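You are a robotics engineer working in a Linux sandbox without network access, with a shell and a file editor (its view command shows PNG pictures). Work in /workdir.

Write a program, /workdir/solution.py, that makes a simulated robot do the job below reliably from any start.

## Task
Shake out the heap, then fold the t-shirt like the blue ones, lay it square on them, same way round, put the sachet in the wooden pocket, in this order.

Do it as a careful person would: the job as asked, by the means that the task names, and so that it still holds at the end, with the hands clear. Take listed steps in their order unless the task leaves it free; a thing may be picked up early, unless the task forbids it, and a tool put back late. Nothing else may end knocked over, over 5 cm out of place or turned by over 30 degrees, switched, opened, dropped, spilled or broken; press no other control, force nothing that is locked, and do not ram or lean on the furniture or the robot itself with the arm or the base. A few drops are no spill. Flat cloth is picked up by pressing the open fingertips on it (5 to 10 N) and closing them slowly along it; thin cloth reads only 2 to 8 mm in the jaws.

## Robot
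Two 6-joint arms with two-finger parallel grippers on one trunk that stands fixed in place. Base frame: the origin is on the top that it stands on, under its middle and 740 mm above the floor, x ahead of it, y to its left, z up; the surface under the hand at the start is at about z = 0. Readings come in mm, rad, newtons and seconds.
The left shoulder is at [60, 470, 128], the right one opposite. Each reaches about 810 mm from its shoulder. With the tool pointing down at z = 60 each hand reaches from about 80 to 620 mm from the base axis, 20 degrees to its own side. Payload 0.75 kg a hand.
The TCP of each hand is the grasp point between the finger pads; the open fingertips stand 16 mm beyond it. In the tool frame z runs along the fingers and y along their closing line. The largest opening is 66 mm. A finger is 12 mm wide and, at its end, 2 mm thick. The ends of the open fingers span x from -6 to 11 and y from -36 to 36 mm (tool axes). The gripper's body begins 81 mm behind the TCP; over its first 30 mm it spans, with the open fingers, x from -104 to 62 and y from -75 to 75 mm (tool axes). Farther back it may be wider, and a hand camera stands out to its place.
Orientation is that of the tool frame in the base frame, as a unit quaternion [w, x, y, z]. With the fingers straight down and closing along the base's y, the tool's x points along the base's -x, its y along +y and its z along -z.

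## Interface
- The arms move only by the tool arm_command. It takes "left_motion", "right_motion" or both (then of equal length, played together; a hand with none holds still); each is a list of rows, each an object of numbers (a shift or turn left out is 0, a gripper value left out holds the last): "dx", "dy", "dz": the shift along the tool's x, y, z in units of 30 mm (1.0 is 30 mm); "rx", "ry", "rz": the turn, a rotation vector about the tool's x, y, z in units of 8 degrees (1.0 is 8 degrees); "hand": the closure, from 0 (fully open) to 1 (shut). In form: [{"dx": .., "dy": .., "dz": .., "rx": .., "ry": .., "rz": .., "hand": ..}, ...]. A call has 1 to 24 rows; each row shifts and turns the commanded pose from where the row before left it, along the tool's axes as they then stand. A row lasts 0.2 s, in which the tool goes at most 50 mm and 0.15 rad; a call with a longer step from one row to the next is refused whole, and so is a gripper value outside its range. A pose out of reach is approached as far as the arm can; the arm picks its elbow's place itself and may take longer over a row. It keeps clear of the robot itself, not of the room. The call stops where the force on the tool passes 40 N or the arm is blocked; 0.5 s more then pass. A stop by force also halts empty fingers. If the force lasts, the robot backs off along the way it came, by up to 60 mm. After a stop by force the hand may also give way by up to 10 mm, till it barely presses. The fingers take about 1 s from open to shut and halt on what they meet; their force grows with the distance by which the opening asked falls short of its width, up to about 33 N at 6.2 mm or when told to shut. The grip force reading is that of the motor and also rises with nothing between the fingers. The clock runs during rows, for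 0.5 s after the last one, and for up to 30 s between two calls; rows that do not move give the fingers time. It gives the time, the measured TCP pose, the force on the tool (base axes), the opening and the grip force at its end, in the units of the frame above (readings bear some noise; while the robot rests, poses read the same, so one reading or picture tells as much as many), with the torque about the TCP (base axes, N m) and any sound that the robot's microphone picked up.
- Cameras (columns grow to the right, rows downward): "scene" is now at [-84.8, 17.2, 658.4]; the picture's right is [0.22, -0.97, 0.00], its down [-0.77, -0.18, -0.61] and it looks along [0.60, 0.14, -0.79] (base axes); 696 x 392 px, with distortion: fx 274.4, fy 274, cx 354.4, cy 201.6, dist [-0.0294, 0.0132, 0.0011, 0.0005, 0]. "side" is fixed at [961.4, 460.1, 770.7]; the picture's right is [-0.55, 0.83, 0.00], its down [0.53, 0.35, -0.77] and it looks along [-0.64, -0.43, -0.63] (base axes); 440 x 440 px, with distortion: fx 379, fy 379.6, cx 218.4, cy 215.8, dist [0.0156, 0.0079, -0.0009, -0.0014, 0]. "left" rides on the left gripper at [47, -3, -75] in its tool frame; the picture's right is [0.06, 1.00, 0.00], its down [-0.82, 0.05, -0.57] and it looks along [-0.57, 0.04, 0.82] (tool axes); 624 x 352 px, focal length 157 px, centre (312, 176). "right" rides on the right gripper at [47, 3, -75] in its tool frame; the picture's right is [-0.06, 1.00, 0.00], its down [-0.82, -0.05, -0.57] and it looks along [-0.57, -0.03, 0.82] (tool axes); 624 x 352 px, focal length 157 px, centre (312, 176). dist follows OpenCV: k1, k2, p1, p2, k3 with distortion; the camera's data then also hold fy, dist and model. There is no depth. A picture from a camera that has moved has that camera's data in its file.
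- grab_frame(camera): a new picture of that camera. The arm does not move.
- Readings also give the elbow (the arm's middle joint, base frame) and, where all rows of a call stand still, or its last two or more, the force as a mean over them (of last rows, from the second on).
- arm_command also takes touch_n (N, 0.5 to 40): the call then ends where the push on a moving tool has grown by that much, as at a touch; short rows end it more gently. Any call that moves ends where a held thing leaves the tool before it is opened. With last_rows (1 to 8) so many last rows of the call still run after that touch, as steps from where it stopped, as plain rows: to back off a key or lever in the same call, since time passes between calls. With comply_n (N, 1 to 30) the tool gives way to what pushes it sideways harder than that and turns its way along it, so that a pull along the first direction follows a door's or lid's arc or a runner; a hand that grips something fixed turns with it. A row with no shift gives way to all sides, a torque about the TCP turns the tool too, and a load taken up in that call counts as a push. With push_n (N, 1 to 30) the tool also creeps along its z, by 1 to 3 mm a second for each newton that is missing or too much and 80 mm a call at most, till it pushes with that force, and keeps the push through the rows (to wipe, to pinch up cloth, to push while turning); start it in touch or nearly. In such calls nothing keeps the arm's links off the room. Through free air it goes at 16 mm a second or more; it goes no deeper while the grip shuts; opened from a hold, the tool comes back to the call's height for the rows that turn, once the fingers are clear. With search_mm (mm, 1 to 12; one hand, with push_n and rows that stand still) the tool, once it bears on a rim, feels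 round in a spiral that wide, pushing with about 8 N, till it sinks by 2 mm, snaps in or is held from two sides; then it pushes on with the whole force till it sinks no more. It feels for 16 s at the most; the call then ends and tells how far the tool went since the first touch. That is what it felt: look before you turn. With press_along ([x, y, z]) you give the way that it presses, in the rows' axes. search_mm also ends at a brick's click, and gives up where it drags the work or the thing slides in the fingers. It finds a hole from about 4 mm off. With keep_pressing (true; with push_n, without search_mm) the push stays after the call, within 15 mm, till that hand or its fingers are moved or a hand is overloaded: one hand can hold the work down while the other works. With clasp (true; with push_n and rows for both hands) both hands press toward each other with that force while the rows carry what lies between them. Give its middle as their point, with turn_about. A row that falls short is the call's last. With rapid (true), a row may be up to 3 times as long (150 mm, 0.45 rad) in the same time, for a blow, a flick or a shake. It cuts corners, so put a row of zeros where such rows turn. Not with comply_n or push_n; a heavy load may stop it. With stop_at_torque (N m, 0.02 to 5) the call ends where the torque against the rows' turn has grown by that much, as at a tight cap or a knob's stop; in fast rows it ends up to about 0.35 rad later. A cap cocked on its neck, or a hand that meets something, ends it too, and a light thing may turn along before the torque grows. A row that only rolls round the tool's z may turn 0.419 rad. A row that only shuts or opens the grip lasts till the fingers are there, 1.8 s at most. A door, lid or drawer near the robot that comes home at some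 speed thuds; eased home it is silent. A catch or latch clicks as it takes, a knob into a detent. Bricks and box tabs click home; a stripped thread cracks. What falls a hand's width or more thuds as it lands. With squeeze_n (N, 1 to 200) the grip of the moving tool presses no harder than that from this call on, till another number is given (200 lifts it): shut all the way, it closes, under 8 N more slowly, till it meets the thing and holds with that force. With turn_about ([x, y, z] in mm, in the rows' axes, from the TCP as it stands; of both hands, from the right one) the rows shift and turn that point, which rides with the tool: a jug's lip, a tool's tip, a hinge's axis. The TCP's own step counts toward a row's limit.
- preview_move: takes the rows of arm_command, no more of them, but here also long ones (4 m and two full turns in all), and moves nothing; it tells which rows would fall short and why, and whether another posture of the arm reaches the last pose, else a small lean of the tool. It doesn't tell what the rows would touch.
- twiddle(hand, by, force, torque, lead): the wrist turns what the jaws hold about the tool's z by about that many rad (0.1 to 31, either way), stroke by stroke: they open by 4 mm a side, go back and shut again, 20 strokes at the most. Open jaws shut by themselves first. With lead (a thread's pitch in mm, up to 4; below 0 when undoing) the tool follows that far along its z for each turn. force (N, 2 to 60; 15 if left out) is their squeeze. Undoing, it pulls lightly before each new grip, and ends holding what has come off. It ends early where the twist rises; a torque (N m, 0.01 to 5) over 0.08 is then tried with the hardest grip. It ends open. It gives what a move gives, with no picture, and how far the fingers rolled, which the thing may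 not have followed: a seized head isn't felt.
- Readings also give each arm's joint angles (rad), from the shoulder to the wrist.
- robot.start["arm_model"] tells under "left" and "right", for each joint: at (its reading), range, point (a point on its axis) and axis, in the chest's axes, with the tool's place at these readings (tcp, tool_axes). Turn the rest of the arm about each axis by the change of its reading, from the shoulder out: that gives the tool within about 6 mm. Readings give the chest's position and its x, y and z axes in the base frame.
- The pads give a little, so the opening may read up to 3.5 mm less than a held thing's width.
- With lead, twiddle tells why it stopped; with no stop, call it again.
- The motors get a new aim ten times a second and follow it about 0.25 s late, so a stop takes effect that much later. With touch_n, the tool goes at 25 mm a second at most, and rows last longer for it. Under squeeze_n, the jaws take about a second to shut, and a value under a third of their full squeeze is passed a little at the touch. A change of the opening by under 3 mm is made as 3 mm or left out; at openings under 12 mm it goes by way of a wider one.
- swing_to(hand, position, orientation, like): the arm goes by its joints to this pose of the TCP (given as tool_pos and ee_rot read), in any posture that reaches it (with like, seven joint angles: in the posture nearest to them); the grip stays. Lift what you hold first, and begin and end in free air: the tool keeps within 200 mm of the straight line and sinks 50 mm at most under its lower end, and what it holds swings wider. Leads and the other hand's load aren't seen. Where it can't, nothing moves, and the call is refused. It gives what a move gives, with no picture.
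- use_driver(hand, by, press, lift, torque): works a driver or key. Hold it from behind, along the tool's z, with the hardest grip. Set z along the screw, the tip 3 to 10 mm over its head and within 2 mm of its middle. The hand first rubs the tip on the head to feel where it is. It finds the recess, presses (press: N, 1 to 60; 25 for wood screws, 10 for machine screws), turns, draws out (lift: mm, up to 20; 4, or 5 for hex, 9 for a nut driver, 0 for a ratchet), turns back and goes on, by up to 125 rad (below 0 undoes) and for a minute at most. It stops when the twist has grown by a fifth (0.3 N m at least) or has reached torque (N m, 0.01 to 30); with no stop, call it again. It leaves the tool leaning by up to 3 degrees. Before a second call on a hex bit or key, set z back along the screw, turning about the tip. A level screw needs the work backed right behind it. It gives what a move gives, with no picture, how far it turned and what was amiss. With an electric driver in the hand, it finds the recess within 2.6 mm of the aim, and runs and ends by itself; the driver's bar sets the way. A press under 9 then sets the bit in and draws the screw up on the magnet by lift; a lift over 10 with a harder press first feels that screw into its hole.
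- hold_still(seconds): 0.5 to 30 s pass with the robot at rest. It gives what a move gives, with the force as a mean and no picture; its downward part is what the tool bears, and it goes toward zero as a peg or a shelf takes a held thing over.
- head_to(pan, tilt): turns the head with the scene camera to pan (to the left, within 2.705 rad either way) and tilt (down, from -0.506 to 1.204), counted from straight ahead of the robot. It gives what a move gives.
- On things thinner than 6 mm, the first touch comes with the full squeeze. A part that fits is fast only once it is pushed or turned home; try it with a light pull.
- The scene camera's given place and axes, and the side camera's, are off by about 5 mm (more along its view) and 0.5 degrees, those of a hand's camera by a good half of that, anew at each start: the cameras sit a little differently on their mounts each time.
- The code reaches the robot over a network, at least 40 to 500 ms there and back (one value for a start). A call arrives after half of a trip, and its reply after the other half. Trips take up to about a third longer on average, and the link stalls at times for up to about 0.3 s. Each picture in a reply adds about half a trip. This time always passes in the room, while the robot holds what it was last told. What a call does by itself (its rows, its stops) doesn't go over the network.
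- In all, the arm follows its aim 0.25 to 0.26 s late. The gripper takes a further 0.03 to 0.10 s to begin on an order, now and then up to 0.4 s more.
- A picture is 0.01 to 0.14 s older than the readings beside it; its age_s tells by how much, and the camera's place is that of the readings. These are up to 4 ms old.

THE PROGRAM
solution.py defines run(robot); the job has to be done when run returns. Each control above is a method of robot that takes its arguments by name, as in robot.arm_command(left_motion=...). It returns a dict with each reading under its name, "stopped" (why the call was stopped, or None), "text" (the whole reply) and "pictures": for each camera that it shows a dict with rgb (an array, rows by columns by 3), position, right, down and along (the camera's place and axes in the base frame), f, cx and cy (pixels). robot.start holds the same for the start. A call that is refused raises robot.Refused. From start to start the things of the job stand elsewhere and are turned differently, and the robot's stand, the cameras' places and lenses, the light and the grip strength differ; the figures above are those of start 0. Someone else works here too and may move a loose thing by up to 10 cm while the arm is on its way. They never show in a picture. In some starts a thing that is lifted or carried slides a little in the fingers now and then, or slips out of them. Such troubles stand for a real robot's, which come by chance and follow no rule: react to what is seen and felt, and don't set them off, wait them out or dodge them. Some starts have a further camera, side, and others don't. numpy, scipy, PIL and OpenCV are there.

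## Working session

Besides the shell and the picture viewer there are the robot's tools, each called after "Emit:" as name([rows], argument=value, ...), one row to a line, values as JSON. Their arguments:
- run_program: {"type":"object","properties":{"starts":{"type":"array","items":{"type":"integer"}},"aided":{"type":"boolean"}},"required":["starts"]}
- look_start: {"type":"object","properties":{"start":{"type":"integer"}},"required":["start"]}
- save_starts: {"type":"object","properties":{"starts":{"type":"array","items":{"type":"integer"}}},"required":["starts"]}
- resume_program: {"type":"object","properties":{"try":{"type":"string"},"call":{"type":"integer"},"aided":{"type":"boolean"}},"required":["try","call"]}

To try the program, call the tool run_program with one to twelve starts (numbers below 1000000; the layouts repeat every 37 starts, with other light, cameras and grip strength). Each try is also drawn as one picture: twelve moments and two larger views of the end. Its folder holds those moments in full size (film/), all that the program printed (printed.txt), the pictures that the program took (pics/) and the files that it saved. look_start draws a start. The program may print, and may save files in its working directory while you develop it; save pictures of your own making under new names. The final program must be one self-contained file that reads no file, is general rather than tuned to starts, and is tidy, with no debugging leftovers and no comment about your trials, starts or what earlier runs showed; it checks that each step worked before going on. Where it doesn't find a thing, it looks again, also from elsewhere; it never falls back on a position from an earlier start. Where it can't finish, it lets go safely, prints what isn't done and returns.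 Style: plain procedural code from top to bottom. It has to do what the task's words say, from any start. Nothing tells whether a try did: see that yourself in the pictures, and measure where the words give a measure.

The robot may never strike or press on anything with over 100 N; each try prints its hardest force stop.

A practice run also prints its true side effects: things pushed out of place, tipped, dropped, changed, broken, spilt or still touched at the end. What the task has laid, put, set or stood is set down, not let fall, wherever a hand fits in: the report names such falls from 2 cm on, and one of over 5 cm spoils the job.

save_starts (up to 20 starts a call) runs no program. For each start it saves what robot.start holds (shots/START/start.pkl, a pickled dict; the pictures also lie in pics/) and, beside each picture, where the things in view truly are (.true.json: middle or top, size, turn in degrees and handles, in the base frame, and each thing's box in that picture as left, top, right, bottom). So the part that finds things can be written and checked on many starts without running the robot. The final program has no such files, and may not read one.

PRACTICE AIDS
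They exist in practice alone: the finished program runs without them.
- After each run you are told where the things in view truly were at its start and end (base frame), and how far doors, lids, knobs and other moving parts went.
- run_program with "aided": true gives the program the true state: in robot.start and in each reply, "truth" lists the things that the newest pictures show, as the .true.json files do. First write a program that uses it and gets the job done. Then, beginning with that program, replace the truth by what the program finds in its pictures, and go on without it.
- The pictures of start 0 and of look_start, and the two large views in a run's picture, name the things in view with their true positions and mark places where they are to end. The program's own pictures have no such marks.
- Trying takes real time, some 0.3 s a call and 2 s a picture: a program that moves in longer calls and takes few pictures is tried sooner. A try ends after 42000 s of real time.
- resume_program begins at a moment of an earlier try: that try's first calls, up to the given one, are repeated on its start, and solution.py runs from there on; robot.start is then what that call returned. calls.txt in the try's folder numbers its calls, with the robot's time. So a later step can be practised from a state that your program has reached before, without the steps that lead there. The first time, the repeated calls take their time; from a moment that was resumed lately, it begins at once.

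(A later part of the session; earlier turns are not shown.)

```bash
cd /workdir && for s in 1 3 4 5 6 9 13 15 17 24 29 31; do echo "-- $s"; grep -A1 -E "== .* packet" runs/021_start$s/log.txt | tail -2 | cut -c1-420; grep -E "   hem |corner " runs/021_start$s/log.txt | grep -v span | head -4 | cut -c1-200; done; cat dev/packs.py
```

```text
-- 1
== 154.0 packet [217. 218.] [ 28. 260.]
      truth {'centre': [289.0, -59.0, 15.0], 'corners': [[170.0, -132.0, 12.0], [354.0, -167.0, 11.0], [389.0, 9.0, 27.0], [211.0, 52.0, 15.0]], 'top_z': 47.0, 'own_corners': [[196.0, -85.0, 9.0], [208.0, -20.0, 5.0], [324.0, -29.0, 13.0], [324.0, -116.0, 10.0]], 'lies_open': 0.27, 'neck': [183.0, -36.0, 5.0]}
   corner left 409 89
   corner right 407 91
   hem [-6.  0.] drag [55.  0.] {'left': array([378.74006259,  67.40141016]), 'right': array([375.70743557, -75.17247362])} 77.2869418907454
   hem now [40. -4.]
-- 3
== 127.5 packet [224. 223.] [ 42. 267.]
      truth {'centre': [286.0, -48.0, 16.0], 'corners': [[183.0, 44.0, 3.0], [181.0, -128.0, 10.0], [373.0, -126.0, 28.0], [374.0, 35.0, 20.0]], 'top_z': 43.0, 'own_corners': [[191.0, -62.0, 14.0], [198.0, -28.0, 9.0], [284.0, -63.0, 22.0], [350.0, -103.0, 17.0]], 'lies_open': 0.25, 'neck': [175.0, -56.0, 13.0]}
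   corner left 422 78
   corner right 418 80
   hem [-6.  1.] drag [65.  0.] {'left': array([389.68268554,  57.79488502]), 'right': array([391.11683019, -60.46787576])} 65.1313803902641
   hem now [51.  4.]
-- 4
== 121.8 packet [220. 226.] [ 40. 273.]
      truth {'centre': [302.0, -41.0, 14.0], 'corners': [[186.0, -126.0, 2.0], [386.0, -136.0, 17.0], [400.0, 39.0, 14.0], [195.0, 64.0, 7.0]], 'top_z': 43.0, 'own_corners': [[194.0, -67.0, 7.0], [218.0, 6.0, 5.0], [311.0, -67.0, 27.0], [323.0, -107.0, 15.0]], 'lies_open': 0.27, 'neck': [193.0, -23.0, 8.0]}
   corner left 435 78
   corner right 418 81
   hem [-6.  1.] drag [55.  0.] {'left': array([398.25885136,  56.04141011]), 'right': array([387.84415872, -61.3444456 ])} 64.69292785358414
   hem now [47. 15.]
-- 5
== 127.7 packet [216. 223.] [ 45. 271.]
      truth {'centre': [289.0, -53.0, 15.0], 'corners': [[182.0, 41.0, 3.0], [184.0, -135.0, 11.0], [382.0, -145.0, 16.0], [378.0, 32.0, 19.0]], 'top_z': 47.0, 'own_corners': [[204.0, -77.0, 9.0], [194.0, -18.0, 8.0], [312.0, -38.0, 11.0], [311.0, -124.0, 13.0]], 'lies_open': 0.26, 'neck': [177.0, -40.0, 7.0]}
   corner left 433 85
   corner right 407 89
   hem [-4.  5.] drag [68.  0.] {'left': array([402.12427924,  62.52958392]), 'right': array([378.45680302, -70.25417879])} 72.39188135447912
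   hem now [55.  8.]
-- 6
== 132.2 packet [210. 228.] [ 48. 278.]
      truth {'centre': [248.0, -48.0, 16.0], 'corners': [[137.0, -123.0, 6.0], [330.0, -148.0, 18.0], [350.0, 27.0, 22.0], [150.0, 52.0, 3.0]], 'top_z': 46.0, 'own_corners': [[153.0, -83.0, 3.0], [169.0, -11.0, 5.0], [246.0, -70.0, 13.0], [267.0, -101.0, 19.0]], 'lies_open': 0.27, 'neck': [135.0, -30.0, 3.0]}
   corner left 435 80
   corner right 423 79
   hem [-8.  3.] drag [70.  0.] {'left': array([405.65413409,  58.9741389 ]), 'right': array([395.80964602, -59.64743695])} 65.31078792128753
   hem now [58. 18.]
-- 9
== 148.8 packet [217. 218.] [ 48. 270.]
      truth {'centre': [289.0, -41.0, 15.0], 'corners': [[178.0, -119.0, 8.0], [375.0, -136.0, 18.0], [383.0, 52.0, 18.0], [184.0, 55.0, 7.0]], 'top_z': 43.0, 'own_corners': [[190.0, -62.0, 14.0], [197.0, -10.0, 5.0], [297.0, -59.0, 12.0], [335.0, -144.0, 10.0]], 'lies_open': 0.28, 'neck': [187.0, -24.0, 10.0]}
   corner left 419 90
   corner right 411 89
   hem [-11.   2.] drag [68.  0.] {'left': array([385.69392731,  72.46562832]), 'right': array([381.18935242, -67.88177957])} 76.17370394387812
   hem now [ 51. -11.]
-- 13
== 134.4 packet [218. 220.] [ 42. 270.]
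      truth {'centre': [296.0, -46.0, 17.0], 'corners': [[174.0, -124.0, 12.0], [375.0, -136.0, 14.0], [388.0, 35.0, 15.0], [190.0, 44.0, 7.0]], 'top_z': 43.0, 'own_corners': [[186.0, -71.0, 10.0], [205.0, -4.0, 6.0], [321.0, -44.0, 20.0], [328.0, -75.0, 11.0]], 'lies_open': 0.26, 'neck': [193.0, -32.0, 6.0]}
   corner left 424 76
   corner right 418 84
   hem [-3. -3.] drag [58.  0.] {'left': array([389.70089294,  57.46143399]), 'right': array([388.62413549, -66.53867795])} 68.00005597299045
   hem now [46. -3.]
-- 15
== 130.3 packet [210. 218.] [ 34. 259.]
      truth {'centre': [277.0, -41.0, 15.0], 'corners': [[171.0, -121.0, 9.0], [361.0, -141.0, 22.0], [375.0, 41.0, 24.0], [178.0, 58.0, 10.0]], 'top_z': 38.0, 'own_corners': [[189.0, -62.0, 3.0], [191.0, -9.0, 7.0], [284.0, -45.0, 11.0], [265.0, -76.0, 7.0]], 'lies_open': 0.27, 'neck': [179.0, -28.0, 4.0]}
   corner left 418 86
   corner right 408 84
   hem [-11.   2.] drag [65.  0.] {'left': array([395.48905849,  65.55949452]), 'right': array([380.13944566, -63.47290807])} 70.51620129659
   hem now [40. 13.]
-- 17
== 163.8 packet [216. 222.] [ 26. 250.]
      truth {'centre': [277.0, -51.0, 16.0], 'corners': [[177.0, 43.0, 2.0], [174.0, -135.0, 2.0], [364.0, -139.0, 18.0], [374.0, 31.0, 25.0]], 'top_z': 49.0, 'own_corners': [[187.0, -100.0, 3.0], [187.0, -9.0, 12.0], [249.0, -73.0, 27.0], [317.0, -110.0, 20.0]], 'lies_open': 0.27, 'neck': [163.0, -45.0, 4.0]}
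   corner left 418 85
   corner right 411 83
   hem [-7.  2.] drag [57.  0.] {'left': array([384.59839628,  66.74046113]), 'right': array([381.78353157, -59.08286113])} 68.91166113024333
   hem now [38.  7.]
-- 24
== 123.7 packet [218. 222.] [ 38. 265.]
      truth {'centre': [277.0, -64.0, 14.0], 'corners': [[170.0, 35.0, 2.0], [172.0, -150.0, 7.0], [364.0, -157.0, 12.0], [367.0, 29.0, 22.0]], 'top_z': 46.0, 'own_corners': [[196.0, -89.0, 14.0], [180.0, -17.0, 6.0], [290.0, -92.0, 17.0], [274.0, -138.0, 9.0]], 'lies_open': 0.29, 'neck': [163.0, -57.0, 3.0]}
   corner left 429 82
   corner right 416 82
   hem [-5.  5.] drag [62.  0.] {'left': array([401.60083304,  61.0809728 ]), 'right': array([383.71866531, -61.79798493])} 67.43947886505879
   hem now [50.  6.]
-- 29
== 139.1 packet [227. 232.] [ 16. 257.]
      truth {'centre': [278.0, -53.0, 16.0], 'corners': [[159.0, -130.0, 23.0], [356.0, -149.0, 14.0], [375.0, 25.0, 14.0], [189.0, 52.0, 7.0]], 'top_z': 46.0, 'own_corners': [[202.0, -67.0, 6.0], [192.0, -25.0, 6.0], [312.0, -27.0, 7.0], [279.0, -138.0, 16.0]], 'lies_open': 0.28, 'neck': [163.0, -30.0, 2.0]}
   corner left 410 89
   corner right 398 90
   hem [-7. -1.] drag [63.  0.] {'left': array([385.47265652,  67.5621501 ]), 'right': array([368.30584305, -73.3992734 ])} 76.4807117522677
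   hem now [44. -3.]
-- 31
== 139.0 packet [228. 212.] [ 24. 264.]
      truth {'centre': [268.0, -69.0, 15.0], 'corners': [[155.0, 19.0, 26.0], [170.0, -163.0, 9.0], [367.0, -157.0, 20.0], [352.0, 38.0, 17.0]], 'top_z': 46.0, 'own_corners': [[180.0, -107.0, 6.0], [182.0, -39.0, 14.0], [246.0, -1.0, 14.0], [289.0, -93.0, 13.0]], 'lies_open': 0.29, 'neck': [153.0, -76.0, 2.0]}
   corner left 425 90
   corner right 417 91
   hem [-5. -3.] drag [66.  0.] {'left': array([393.99814232,  70.83232702]), 'right': array([386.10871194, -71.55534056])} 77.19383378939615
   corner left 459 79
"""packs.py runs..: the packet (first scene picture after the half fold, or K-th), top view and side crop"""
import sys,re,glob; sys.path.insert(0,'/workdir/dev'); sys.path.insert(0,'/workdir')
from tv import load
import numpy as np, cv2, os, solution as m
from sheet import tile
m.log=lambda *a:None
rows=[]
for r in sys.argv[1:]:
    L=open(r+'/log.txt').read(); g=re.findall(r'strip \[([^\]]*)\]',L)
    if not g: continue
    fr=np.array(g[-1].split(),float)
    fs=sorted(glob.glob(r+'/pics/*_scene.png'))[1:]; cams=[load(f) for f in fs]; m.S['table']=m.find_table(cams[0]); seen=False; got=[]
    for f,c in zip(fs,cams):
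        sh=m.find_shirt(c)
        if sh is None: continue
        P=m.to_frame(m.GRID[sh],fr); ln=np.ptp(P[:,0]); w=np.ptp(P[:,1])
        if ln>390 and w<290: seen=True
        if seen and 170<ln<290 and w<260 and P[:,0].min()<90: got.append((f,c))
    if not got: continue
    f,c=got[int(os.environ.get('K',0))]
    uu,vv=np.meshgrid(np.arange(290,-10,-.65),np.arange(130,-130,-.65),indexing='ij')
    im=cv2.remap(c['rgb'],m.project(c,m.on_level(m.place(np.stack([uu,vv],-1),fr),10)),None,cv2.INTER_CUBIC)[:,:,::-1].copy()
    for v in(-94,94): im[::4,int((130+v)/.65)]=(255,0,0)
    cv2.putText(im,r.split('start')[-1]+':'+os.path.basename(f)[:3],(4,16),0,0.55,(0,0,255),2); rows.append(im)
n=4
while len(rows)%n: rows.append(rows[0]*0)
cv2.imwrite('/workdir/view/m.png',np.vstack([np.hstack(rows[i:i+n]) for i in range(0,len(rows),n)]))
```

```bash
cd /workdir && grep -h "STOPPED" runs/02[01]_*/log.txt runs/018_*/log.txt | cut -c1-330 | sort | uniq | head -50; grep -n -B12 -A3 "joint 2" runs/021_start4/log.txt | head -70 | cut -c1-260
```

```text
   STOPPED 103.9 stopped in row 3 (left hand): the held thing left the tool; the commanded pose is now the measured one []
   STOPPED 105.1 stopped in row 4 (right hand): the force on the tool passed its limit at 46 N (the readings are from after the stop); the commanded pose is now the measured one []
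   STOPPED 108.5 stopped in row 6 (left hand): the held thing left the tool; the commanded pose is now the measured one []
   STOPPED 11.2 None ['left hand out of reach, approached as far as the arm can: row 6 (row 6: joint 2 at its end (1 is at the shoulder); short by 12.0 mm and 0.0 rad)']
   STOPPED 114.3 stopped in row 4 (left hand): the force on the tool passed its limit at 44 N (the readings are from after the stop); the commanded pose is now the measured one []
   STOPPED 156.8 None ['left hand out of reach, approached as far as the arm can: row 5 (row 5: joint 6 at its end (1 is at the shoulder); short by 3.0 mm and 0.017 rad)']
   STOPPED 159.8 stopped in row 4 (left hand): the force on the tool passed its limit at 45 N (the readings are from after the stop); the commanded pose is now the measured one []
   STOPPED 164.3 None ['left hand out of reach, approached as far as the arm can: row 5 (row 5: joint 6 at its end (1 is at the shoulder); short by 20.0 mm and 0.122 rad)']
   STOPPED 182.3 stopped in row 2 (right hand): the force on the tool passed its limit at 45 N (the readings are from after the stop); the commanded pose is now the measured one []
   STOPPED 183.6 stopped in row 1 (right hand): the force on the tool passed its limit at 44 N (the readings are from after the stop); the commanded pose is now the measured one []
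   STOPPED 189.5 stopped in row 14 (left hand): the force on the tool passed its limit at 40 N (the readings are from after the stop); the commanded pose is now the measured one []
   STOPPED 202.6 None ["left hand out of reach, approached as far as the arm can: row 1 (row 1: the arm can't take that pose from this posture; short by 0.0 mm and 0.07 rad)", "right hand out of reach, approached as far as the arm can: row 1 (row 1: the arm can't take that pose from this posture; short by 0.0 mm and 0.07 rad)"]
   STOPPED 204.3 None ['right hand out of reach, approached as far as the arm can: row 3 (row 3: the arm is stretched; short by 3.0 mm and 0.0 rad)']
   STOPPED 211.9 None ["right hand out of reach, approached as far as the arm can: row 1 (row 1: the arm can't take that pose from this posture; short by 0.0 mm and 0.07 rad)"]
   STOPPED 222.7 stopped in row 8 (left hand): the force on the tool passed its limit at 46 N (the readings are from after the stop); the commanded pose is now the measured one []
   STOPPED 227.3 None ["left hand out of reach, approached as far as the arm can: row 1 (row 1: the arm can't take that pose from this posture; short by 0.0 mm and 0.052 rad)"]
   STOPPED 233.4 stopped in row 6 (left hand): the force on the tool passed its limit at 40 N (the readings are from after the stop); the commanded pose is now the measured one []
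   STOPPED 235.5 None ['left hand out of reach, approached as far as the arm can: row 3 (row 3: joint 2 at its end (1 is at the shoulder); short by 4.0 mm and 0.122 rad)']
   STOPPED 244.2 None ['left hand out of reach, approached as far as the arm can: row 2 (row 2: joint 2 at its end (1 is at the shoulder); short by 2.0 mm and 0.07 rad)']
   STOPPED 244.9 stopped in row 7 (left hand): the force on the tool passed its limit at 44 N (the readings are from after the stop); the commanded pose is now the measured one []
   STOPPED 253.6 None ['left hand out of reach, approached as far as the arm can: row 2 (row 2: joint 2 at its end (1 is at the shoulder); short by 1.0 mm and 0.07 rad)']
   STOPPED 256.7 stopped in row 8 (left hand): the force on the tool passed its limit at 40 N (the readings are from after the stop); the commanded pose is now the measured one []
   STOPPED 262.9 None ['left hand out of reach, approached as far as the arm can: row 2 (row 2: joint 2 at its end (1 is at the shoulder); short by 2.0 mm and 0.07 rad)']
   STOPPED 267.5 None ['left hand out of reach, approached as far as the arm can: row 2 (row 2: joint 2 at its end (1 is at the shoulder); short by 3.0 mm and 0.087 rad)']
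   STOPPED 271.8 None ['left hand out of reach, approached as far as the arm can: row 2 (row 2: joint 2 at its end (1 is at the shoulder); short by 2.0 mm and 0.07 rad)']
   STOPPED 63.5 stopped in row 1 (right hand): the held thing left the tool; the commanded pose is now the measured one []
   STOPPED 77.1 stopped in row 2 (right hand): the force on the tool passed its limit at 49 N (the readings are from after the stop); the commanded pose is now the measured one []
   STOPPED 89.9 stopped in row 2 (right hand): the force on the tool passed its limit at 51 N (the readings are from after the stop); the commanded pose is now the measured one []
188-== 230.3 shake out hem hem 4.6 area 105804.0 print True
189-      truth {'centre': [338.0, -53.0, 8.0], 'corners': [[138.0, 69.0, 3.0], [167.0, -207.0, 3.0], [601.0, -65.0, 1.0], [440.0, 110.0, 11.0]], 'top_z': 37.0, 'own_corners': [[175.0, -195.0, 25.0], [308.0, -226.0, 7.0], [590.0, -58.0, 5.0], [152.0, 67.0, 7.0
190-   place [120. -55.] room 26
191-   no reach left [[578. -79.  -8.]
192- [580. -87.  50.]]
193-   match left [ 14. -28.] miss 0.109
194-   edge left None
195-   edge left 2.0
196-   match right [ 8. 10.] miss 0.01
197-   edge right None
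198-   edge right None
199-   unreachable? left [591. -97.  20.] None
200:   STOPPED 235.5 None ['left hand out of reach, approached as far as the arm can: row 3 (row 3: joint 2 at its end (1 is at the shoulder); short by 4.0 mm and 0.122 rad)']
201:   MISHAP RuntimeError: left hand out of reach, approached as far as the arm can: row 3 (row 3: joint 2 at its end (1 is at the shoulder); short by 4.0 mm and 0.122 rad)
202-[mishap] t=235.5
203-    l tip=[571.7 -82.7  15.3] err=[0. 0. 0.] F=[-6.8, 7.6, 0.3] w=27.7 g=0.1
204-    r tip=[ 301.2 -218.2   18.3] err=[0. 0. 0.] F=[-1.3, -1.5, 1.0] w=27.7 g=0.0
--
206-== 238.9 shake out hem hem 4.7 area 105804.0 print True
207-      truth {'centre': [338.0, -53.0, 8.0], 'corners': [[139.0, 69.0, 3.0], [167.0, -207.0, 3.0], [599.0, -69.0, 1.0], [442.0, 109.0, 10.0]], 'top_z': 37.0, 'own_corners': [[175.0, -195.0, 25.0], [308.0, -226.0, 7.0], [588.0, -61.0, 6.0], [152.0, 67.0, 7.0
208-   place [120. -55.] room 26
209-   no reach left [[ 590. -100.   -8.]
210- [ 592. -108.   50.]]
211-   match left [  6. -16.] miss 0.071
212-   edge left 10.0
213-   edge left None
214-   match right [10. 10.] miss 0.006
215-   edge right 4.0
216-   edge right 1.0
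217-   unreachable? left [591. -83.  20.] None
218:   STOPPED 244.2 None ['left hand out of reach, approached as far as the arm can: row 2 (row 2: joint 2 at its end (1 is at the shoulder); short by 2.0 mm and 0.07 rad)']
219:   MISHAP RuntimeError: left hand out of reach, approached as far as the arm can: row 2 (row 2: joint 2 at its end (1 is at the shoulder); short by 2.0 mm and 0.07 rad)
220-[mishap] t=244.2
221-    l tip=[ 584.3 -101.1   36.3] err=[0. 0. 0.] F=[-8.5, 7.2, 0.8] w=27.7 g=0.1
222-    r tip=[ 313.2 -216.4   35.9] err=[0. 0. 0.] F=[-0.6, -0.7, 1.7] w=27.7 g=0.1
--
224-== 248.4 shake out hem hem 4.7 area 105948.0 print True
225-      truth {'centre': [339.0, -53.0, 8.0], 'corners': [[139.0, 69.0, 3.0], [167.0, -207.0, 3.0], [601.0, -68.0, 1.0], [442.0, 109.0, 10.0]], 'top_z': 37.0, 'own_corners': [[175.0, -195.0, 25.0], [308.0, -226.0, 7.0], [590.0, -60.0, 6.0], [152.0, 67.0, 7.0
226-   place [120. -55.] room 26
227-   no reach left [[582. -89.  -8.]
228- [584. -97.  50.]]
229-   match left [  6. -16.] miss 0.086
230-   edge left None
231-   edge left -2.0
232-   match right [10. 10.] miss 0.006
233-   edge right 5.0
234-   edge right 2.0
235-   unreachable? left [581. -87.  20.] None
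236:   STOPPED 253.6 None ['left hand out of reach, approached as far as the arm can: row 2 (row 2: joint 2 at its end (1 is at the shoulder); short by 1.0 mm and 0.07 rad)']
237:   MISHAP RuntimeError: left hand out of reach, approached as far as the arm can: row 2 (row 2: joint 2 at its end (1 is at the shoulder); short by 1.0 mm and 0.07 rad)
238-[mishap] t=253.6
239-    l tip=[588.2 -97.9  36. ] err=[0. 0. 0.] F=[-7.1, 8.8, 1.3] w=27.7 g=0.1
240-    r tip=[ 311.  -214.    35.8] err=[0. 0. 0.] F=[-2.3, -2.0, 1.8] w=27.7 g=0.1
--
242-== 257.8 shake out hem hem 4.8 area 105920.0 print True
243-      truth {'centre': [339.0, -53.0, 8.0], 'corners': [[139.0, 69.0, 3.0], [167.0, -207.0, 3.0], [601.0, -69.0, 0.0], [442.0, 109.0, 10.0]], 'top_z': 37.0, 'own_corners': [[175.0, -195.0, 25.0], [308.0, -226.0, 7.0], [590.0, -61.0, 6.0], [152.0, 67.0, 7.0
244-   place [120. -55.] room 26
245-   no reach left [[582. -90.  -8.]
246- [584. -97.  50.]]
247-   match left [  8. -14.] miss 0.071
248-   edge left 10.0
249-   edge left 9.0
250-   match right [10. 10.] miss 0.009
251-   edge right 3.0
252-   edge right 3.0
253-   unreachable? left [597. -91.  20.] None
254:   STOPPED 262.9 None ['left hand out of reach, approached as far as the arm can: row 2 (row 2: joint 2 at its end (1 is at the shoulder); short by 2.0 mm and 0.07 rad)']
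255:   MISHAP RuntimeError: left hand out of reach, approached as far as the arm can: row 2 (row 2: joint 2 at its end (1 is at the shoulder); short by 2.0 mm and 0.07 rad)
256-[mishap] t=262.9
257-    l tip=[ 584.9 -100.2   38. ] err=[0. 0. 0.] F=[-6.7, 7.3, 0.4] w=27.7 g=0.0
```

```bash
cd /workdir && cat dev/dry7.py; cat dev/fin2.py; ls runs/021_start24/pics | head -8
```

```text
"""dry run of solution.py (dev build) in a painted world; checks reach, rows, clearances"""
import sys,glob,os,traceback; sys.path.insert(0,'/workdir/dev')
from fake import *
from tv import load
import cv2
from multiprocessing import Pool
FLAT=[(0,158),(248,158),(245,195),(330,230),(385,135),(425,55),(412,0)]
def one(n):
    out=[]; spec=importlib.util.spec_from_file_location('sol','/workdir/solution.py'); m=importlib.util.module_from_spec(spec); spec.loader.exec_module(m)
    f=Fake(n); f.st['text']=''; vec=m.vec; T={t['name']:t for t in f.start['truth']}
    for h in m.HANDS: f.st[h+'_grip_force']=30; f.st[h+'_force']=[0,0,11]
    keys=os.environ.get('K','reach,STOP,MISHAP,Trace,not found,MISSED,AGAIN').split(',')
    def lg(*a):
        s=' '.join(map(str,a))
        if any(k in s for k in keys): out.append(s)
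    m.log=lg; m.peek=lambda *a:None
    real=f.start['pictures']['scene']; table=m.find_table(real); b=T['linen board']
    pk=T.get('wooden pocket'); a=(pk['yaw']-90) if pk else b['yaw']-90; a=(a+90)%180-90
    W=dict(board=vec(*(np.array(b['centre'][:2])-129*m.along(a)),a),shirt=np.array(T['yellow t-shirt']['corners'])[:,:2],z=4,sachet=vec(*T['sachet']['centre'][:2],T['sachet']['yaw']),front=False)
    table=cv2.fillConvexPoly(np.zeros(table.shape,np.uint8),cv2.convexHull(m.cells(np.vstack([m.GRID[table],[[-50,400],[-50,-380]]])).astype(np.int32)),1)>0
    m.S['table']=table; hs=m.find_shirt(real)
    if hs is not None and hs.sum()*4>24000: W['shirt']=m.outline(hs,8.)
    def sym(half,x): return m.place(np.array(half+[(u,-v) for u,v in half[::-1]],float),x)
    def render(cam,hide=False):
        H,Wd=cam['rgb'].shape[:2]; v,u=np.indices((H,Wd)); d=((u-cam['cx'])/cam['f'])[...,None]*cam['right']+((v-cam['cy'])/cam['f'])[...,None]*cam['down']+cam['along']
        img=np.full((H,Wd,3),(40,30,25),np.uint8)
        def paint(mask,z,col):
            t=(z-cam['position'][2])/np.minimum(d[...,2],-1e-3); c=m.cells(cam['position']+d*t[...,None]).astype(np.float32)
            img[(cv2.remap(mask.astype(np.uint8),c,None,cv2.INTER_NEAREST)>0)&(t>0)]=col
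        poly=lambda P:cv2.fillPoly(np.zeros(table.shape,np.uint8),[(m.cells(P)*16).round().astype(np.int32)],1,shift=4)
        paint(table,0,(170,170,168)); paint(poly(sym([(-41,115),(299,115)],W['board'])),4,(215,165,115))
        pile=vec(*m.place((177,-2),W['board']),W['board'][2])
        for z in(10,26,42): paint(poly(sym([(-112,48),(-88,90),(100,89),(110,78)],pile)),z,(120,160,215))
        if not hide:
            P=sym([(-112,48),(-88,95),(110,95)],pile) if W['z']>50 else W['shirt']; paint(poly(P),W['z'],(225,205,80))
            if W['front']: paint(m.around(m.place((280,0),W['x']),17),4,(230,110,80))
        paint(poly(sym([(-32,21),(32,21)],W['sachet'])),11,(130,100,170)); cam['rgb']=img; return cam
    def grab(camera):
        f.t+=0.2
        if camera=='scene':
            pan,tilt=m.S['view']; al=vec(np.cos(pan)*np.cos(tilt),np.sin(pan)*np.cos(tilt),-np.sin(tilt)); ri=vec(np.sin(pan),-np.cos(pan),0)
            if W.get('sliding'): W['board']=m.S['board']
            cam=dict(rgb=real['rgb'],position=np.array(real['position']),along=al,right=ri,down=np.cross(al,ri),f=274.,cx=354.,cy=201.); return {'pictures':{camera:render(cam,m.holds('left') and m.holds('right') and W.get('step') not in('fold_shoulders','lay_on_pile','lead_fold'))}}
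        p,R=m.measured(camera); s=m.SIDE[camera]
        cam=dict(rgb=np.zeros((352,624,3)),position=p+R@vec(47,-3*s,-91),right=R@vec(.06*s,1,0),down=R@vec(-.82,.05*s,-.57),along=R@vec(-.57,.04*s,.82),f=157.,cx=312.,cy=176.)
        return {'pictures':{camera:render(cam,m.holds(camera) and m.S['squeeze']!=9)}}
    f.grab_frame=grab; times=[]
    def after(name,fn,before=None):
        g=getattr(m,name)
        def w(*a,**k):
            if before: before(*a)
            W['step']=name; r=g(*a,**k); fn(*a); times.append(f'{name}:{f.t:.0f}'); return r
        setattr(m,name,w)
    cp=m.choose_place
    def choose(*a): W['at']=cp(*a); return W['at']
    m.choose_place=choose
    after('spread_heap',lambda *a:W.update(shirt=sym([(0,158),(248,158),(310,215),(315,0)],vec(W['at'][0]+320,W['at'][1],180))))
    after('draw_nearer',lambda *a:W.update(shirt=W['shirt']+(-80,-80)))
    flip=[bool(os.environ.get('FLIP'))]
    def laid(*a): W['x']=vec(*W['at'],0); W.update(shirt=sym(FLAT,W['x']),front=flip[0]); flip[0]=False
    after('lay_from_hem',laid)
    after('lay_crosswise',lambda *a:W.update(front=False,shirt=sym([(0,158),(248,158),(260,0)],vec(350,58,-90))))
    after('fold_edges',lambda *a:W.update(shirt=sym([(0,94),(100,94)]+FLAT[1:] if a[3]==16 else [(0,94),(400,94),(425,55),(412,0)],W['x'])))
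    after('fold_shoulders',lambda *a:W.update(shirt=sym([(0,55),(10,94),(218,94)],vec(W['x'][0]+np.clip(175-W["x"][0],0,60)-10,W['x'][1],0))))
    after('slide_board',lambda *a:W.update(sliding=False),lambda *a:W.update(sliding=True))
    after('pinch_fold',lambda *a:None); after('lead_fold',lambda *a:W.update(z=64) if a[1]>0 else None); after('lay_on_pile',lambda *a:None)
    after('take_sachet',lambda *a:None); after('hand_across',lambda *a:W.update(sachet=vec(265,15,0))); after('put_in_pocket',lambda *a:W.update(sachet=W['board']+(0,0,90)))
    pts=np.array([[x,y,z] for x in(26,46,66) for y in(-22,0,22) for z in(-97,-68)]+[[s*20,t*75,-81] for s in(-1,1) for t in(-1,1)]+[[x,s*25,-81] for s in(-1,1) for x in(-104,-70)]+[[0,0,16],[0,0,-30]],float)
    cmd=f.arm_command; worst={}
    def ac(left_motion=None,right_motion=None,**o):
        for i in range(len(left_motion or right_motion)):
            r=cmd(left_motion and left_motion[i:i+1],right_motion and right_motion[i:i+1],**o); f.t-=0.7; B={}
            def rec(k,d):
                if d<worst.get(k,(1e9,))[0]: worst[k]=(round(float(d)),W.get('step'),round(f.t))
            for h in m.HANDS:
                q=r[h+'_ee_rot']; R=Rot.from_quat([*q[1:],q[0]]).as_matrix(); B[h]=P=np.array(r[h+'_tool_pos'])+pts@R.T
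                Q=np.c_[np.abs(m.to_frame(P,W['board'])-(177,0))-m.PILE/2,P[:,2]-max(50,W['z']+14 if W.get('step')!='lead_fold' else 0)]
                if not(W.get('step')=='lead_fold' and P[-2,1]>60): rec('pile',(np.linalg.norm(np.maximum(Q,0),axis=1)+np.minimum(Q.max(1),0)).min() if not W.get('sliding') else 99)
                rec('table',P[:-2,2].min()); j=m.joints(h,P[-2],R)
                if j is None or j[1]>1.21 or j[2]<0.66 or j[2]>2.95 or abs(j[3])>2.9 or j[4]>2.18 or abs(j[5])>3.05: rec('joint '+h+str(None if j is None else np.round(j,1)) if 0 else 'joint '+h,-1); worst.setdefault('q',None if j is None else np.round(j,2).tolist())
                wr=P[-2]-216*R[:,2]; L=np.linspace(m.SHOULDER[h],wr,30); rec('pole',min(np.linalg.norm(L[:,:2],axis=1).min(),np.linalg.norm(P[:,:2],axis=1).min()))
                if m.S['squeeze']==9 and r[h+'_gripper_width']<=5: f.st[h+'_gripper_width']=r[h+'_gripper_width']=42
            rec('hands',np.linalg.norm(B['left'][:,None]-B['right'],axis=-1).min())
        f.t+=0.7; return r
    f.arm_command=ac; m.CAP=999; m.print=lambda *a:out.append('PRINT '+str(a))
    m.run(f)
    return f"== {n} t={f.t:.0f} {' '.join(times) if os.environ.get('T') else times[-1:]} {worst}\n"+''.join('    '+l[:1500 if 'Trace' in l else 200]+'\n' for l in out[:int(os.environ.get('N',6))])
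if __name__=='__main__':
    ns=list(map(int,sys.argv[1:])) or range(37)
    with Pool(min(len(ns),os.cpu_count())) as p:
        for s in p.imap(one,ns): print(s,end='')
"""fin2.py runs..: packet before the lift, final top view in the pile frame, and the last side crop"""
import sys,glob,re; sys.path.insert(0,'/workdir/dev'); sys.path.insert(0,'/workdir')
from tv import load
import numpy as np, cv2, os, solution as m
import sheet
m.log=lambda *a:None
def view(c,fr,z,S=0.8,n=150):
    uu,vv=np.meshgrid(np.arange(n,-n,-S),np.arange(n,-n,-S),indexing='ij')
    im=cv2.remap(c['rgb'],m.project(c,m.on_level(m.place(np.stack([uu,vv],-1),fr),z)),None,cv2.INTER_CUBIC)[:,:,::-1].copy()
    for v in(-94,94): im[::5,int((n+v)/S)]=(255,0,0)
    for u in(-114,114): im[int((n+u)/S),::5]=(255,0,0)
    return im
rows=[]; sheet.H=375
for r in sys.argv[1:]:
    L=open(r+'/log.txt').read(); g=re.findall(r'hang pile \[([^\]]*)\]',L); s=re.findall(r'strip \[([^\]]*)\]',L)
    fr=np.array(s[0].split(),float); fs=sorted(glob.glob(r+'/pics/*_scene.png'))[1:]; cams=[load(f) for f in fs]; m.S['table']=m.find_table(cams[0]); seen=False; got=None
    for f,c in zip(fs,cams):
        sh=m.find_shirt(c)
        if sh is None: continue
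        P=m.to_frame(m.GRID[sh],fr); ln=np.ptp(P[:,0]); w=np.ptp(P[:,1])
        if ln>390 and w<290: seen=True
        if seen and 170<ln<290 and w<260 and P[:,0].min()<90 and np.ptp(P[np.abs(P[:,1]+50)<9,0])>190 and 'truth' and got is None and abs(P[:,0].min()-30)<40 and sh.sum()*4>36000: got=view(c,m.folded_frame(sh,fr)[0],10)
    row=[got if got is not None else np.zeros((375,375,3),np.uint8)]
    if 'on pile:' in L:
        row.append(view(cams[-1],np.array(g[-1].split(),float),64)); sd=sorted(glob.glob(r+'/pics/*_side.png'))
        row.append(sheet.tile(sd[-1]) if sd else row[0]*0)
    elif os.environ.get('ALL') is None: continue
    cv2.putText(row[0],r.split('start')[-1],(4,20),0,0.7,(0,0,255),2); rows+=row
n=int(os.environ.get('N',6))
while len(rows)%n: rows.append(rows[0]*0)
cv2.imwrite('/workdir/view/m.png',np.vstack([np.hstack(rows[i:i+n]) for i in range(0,len(rows),n)]))
000_left.json
000_left.png
000_right.json
000_right.png
000_scene.json
000_scene.png
000_side.json
000_side.png
```

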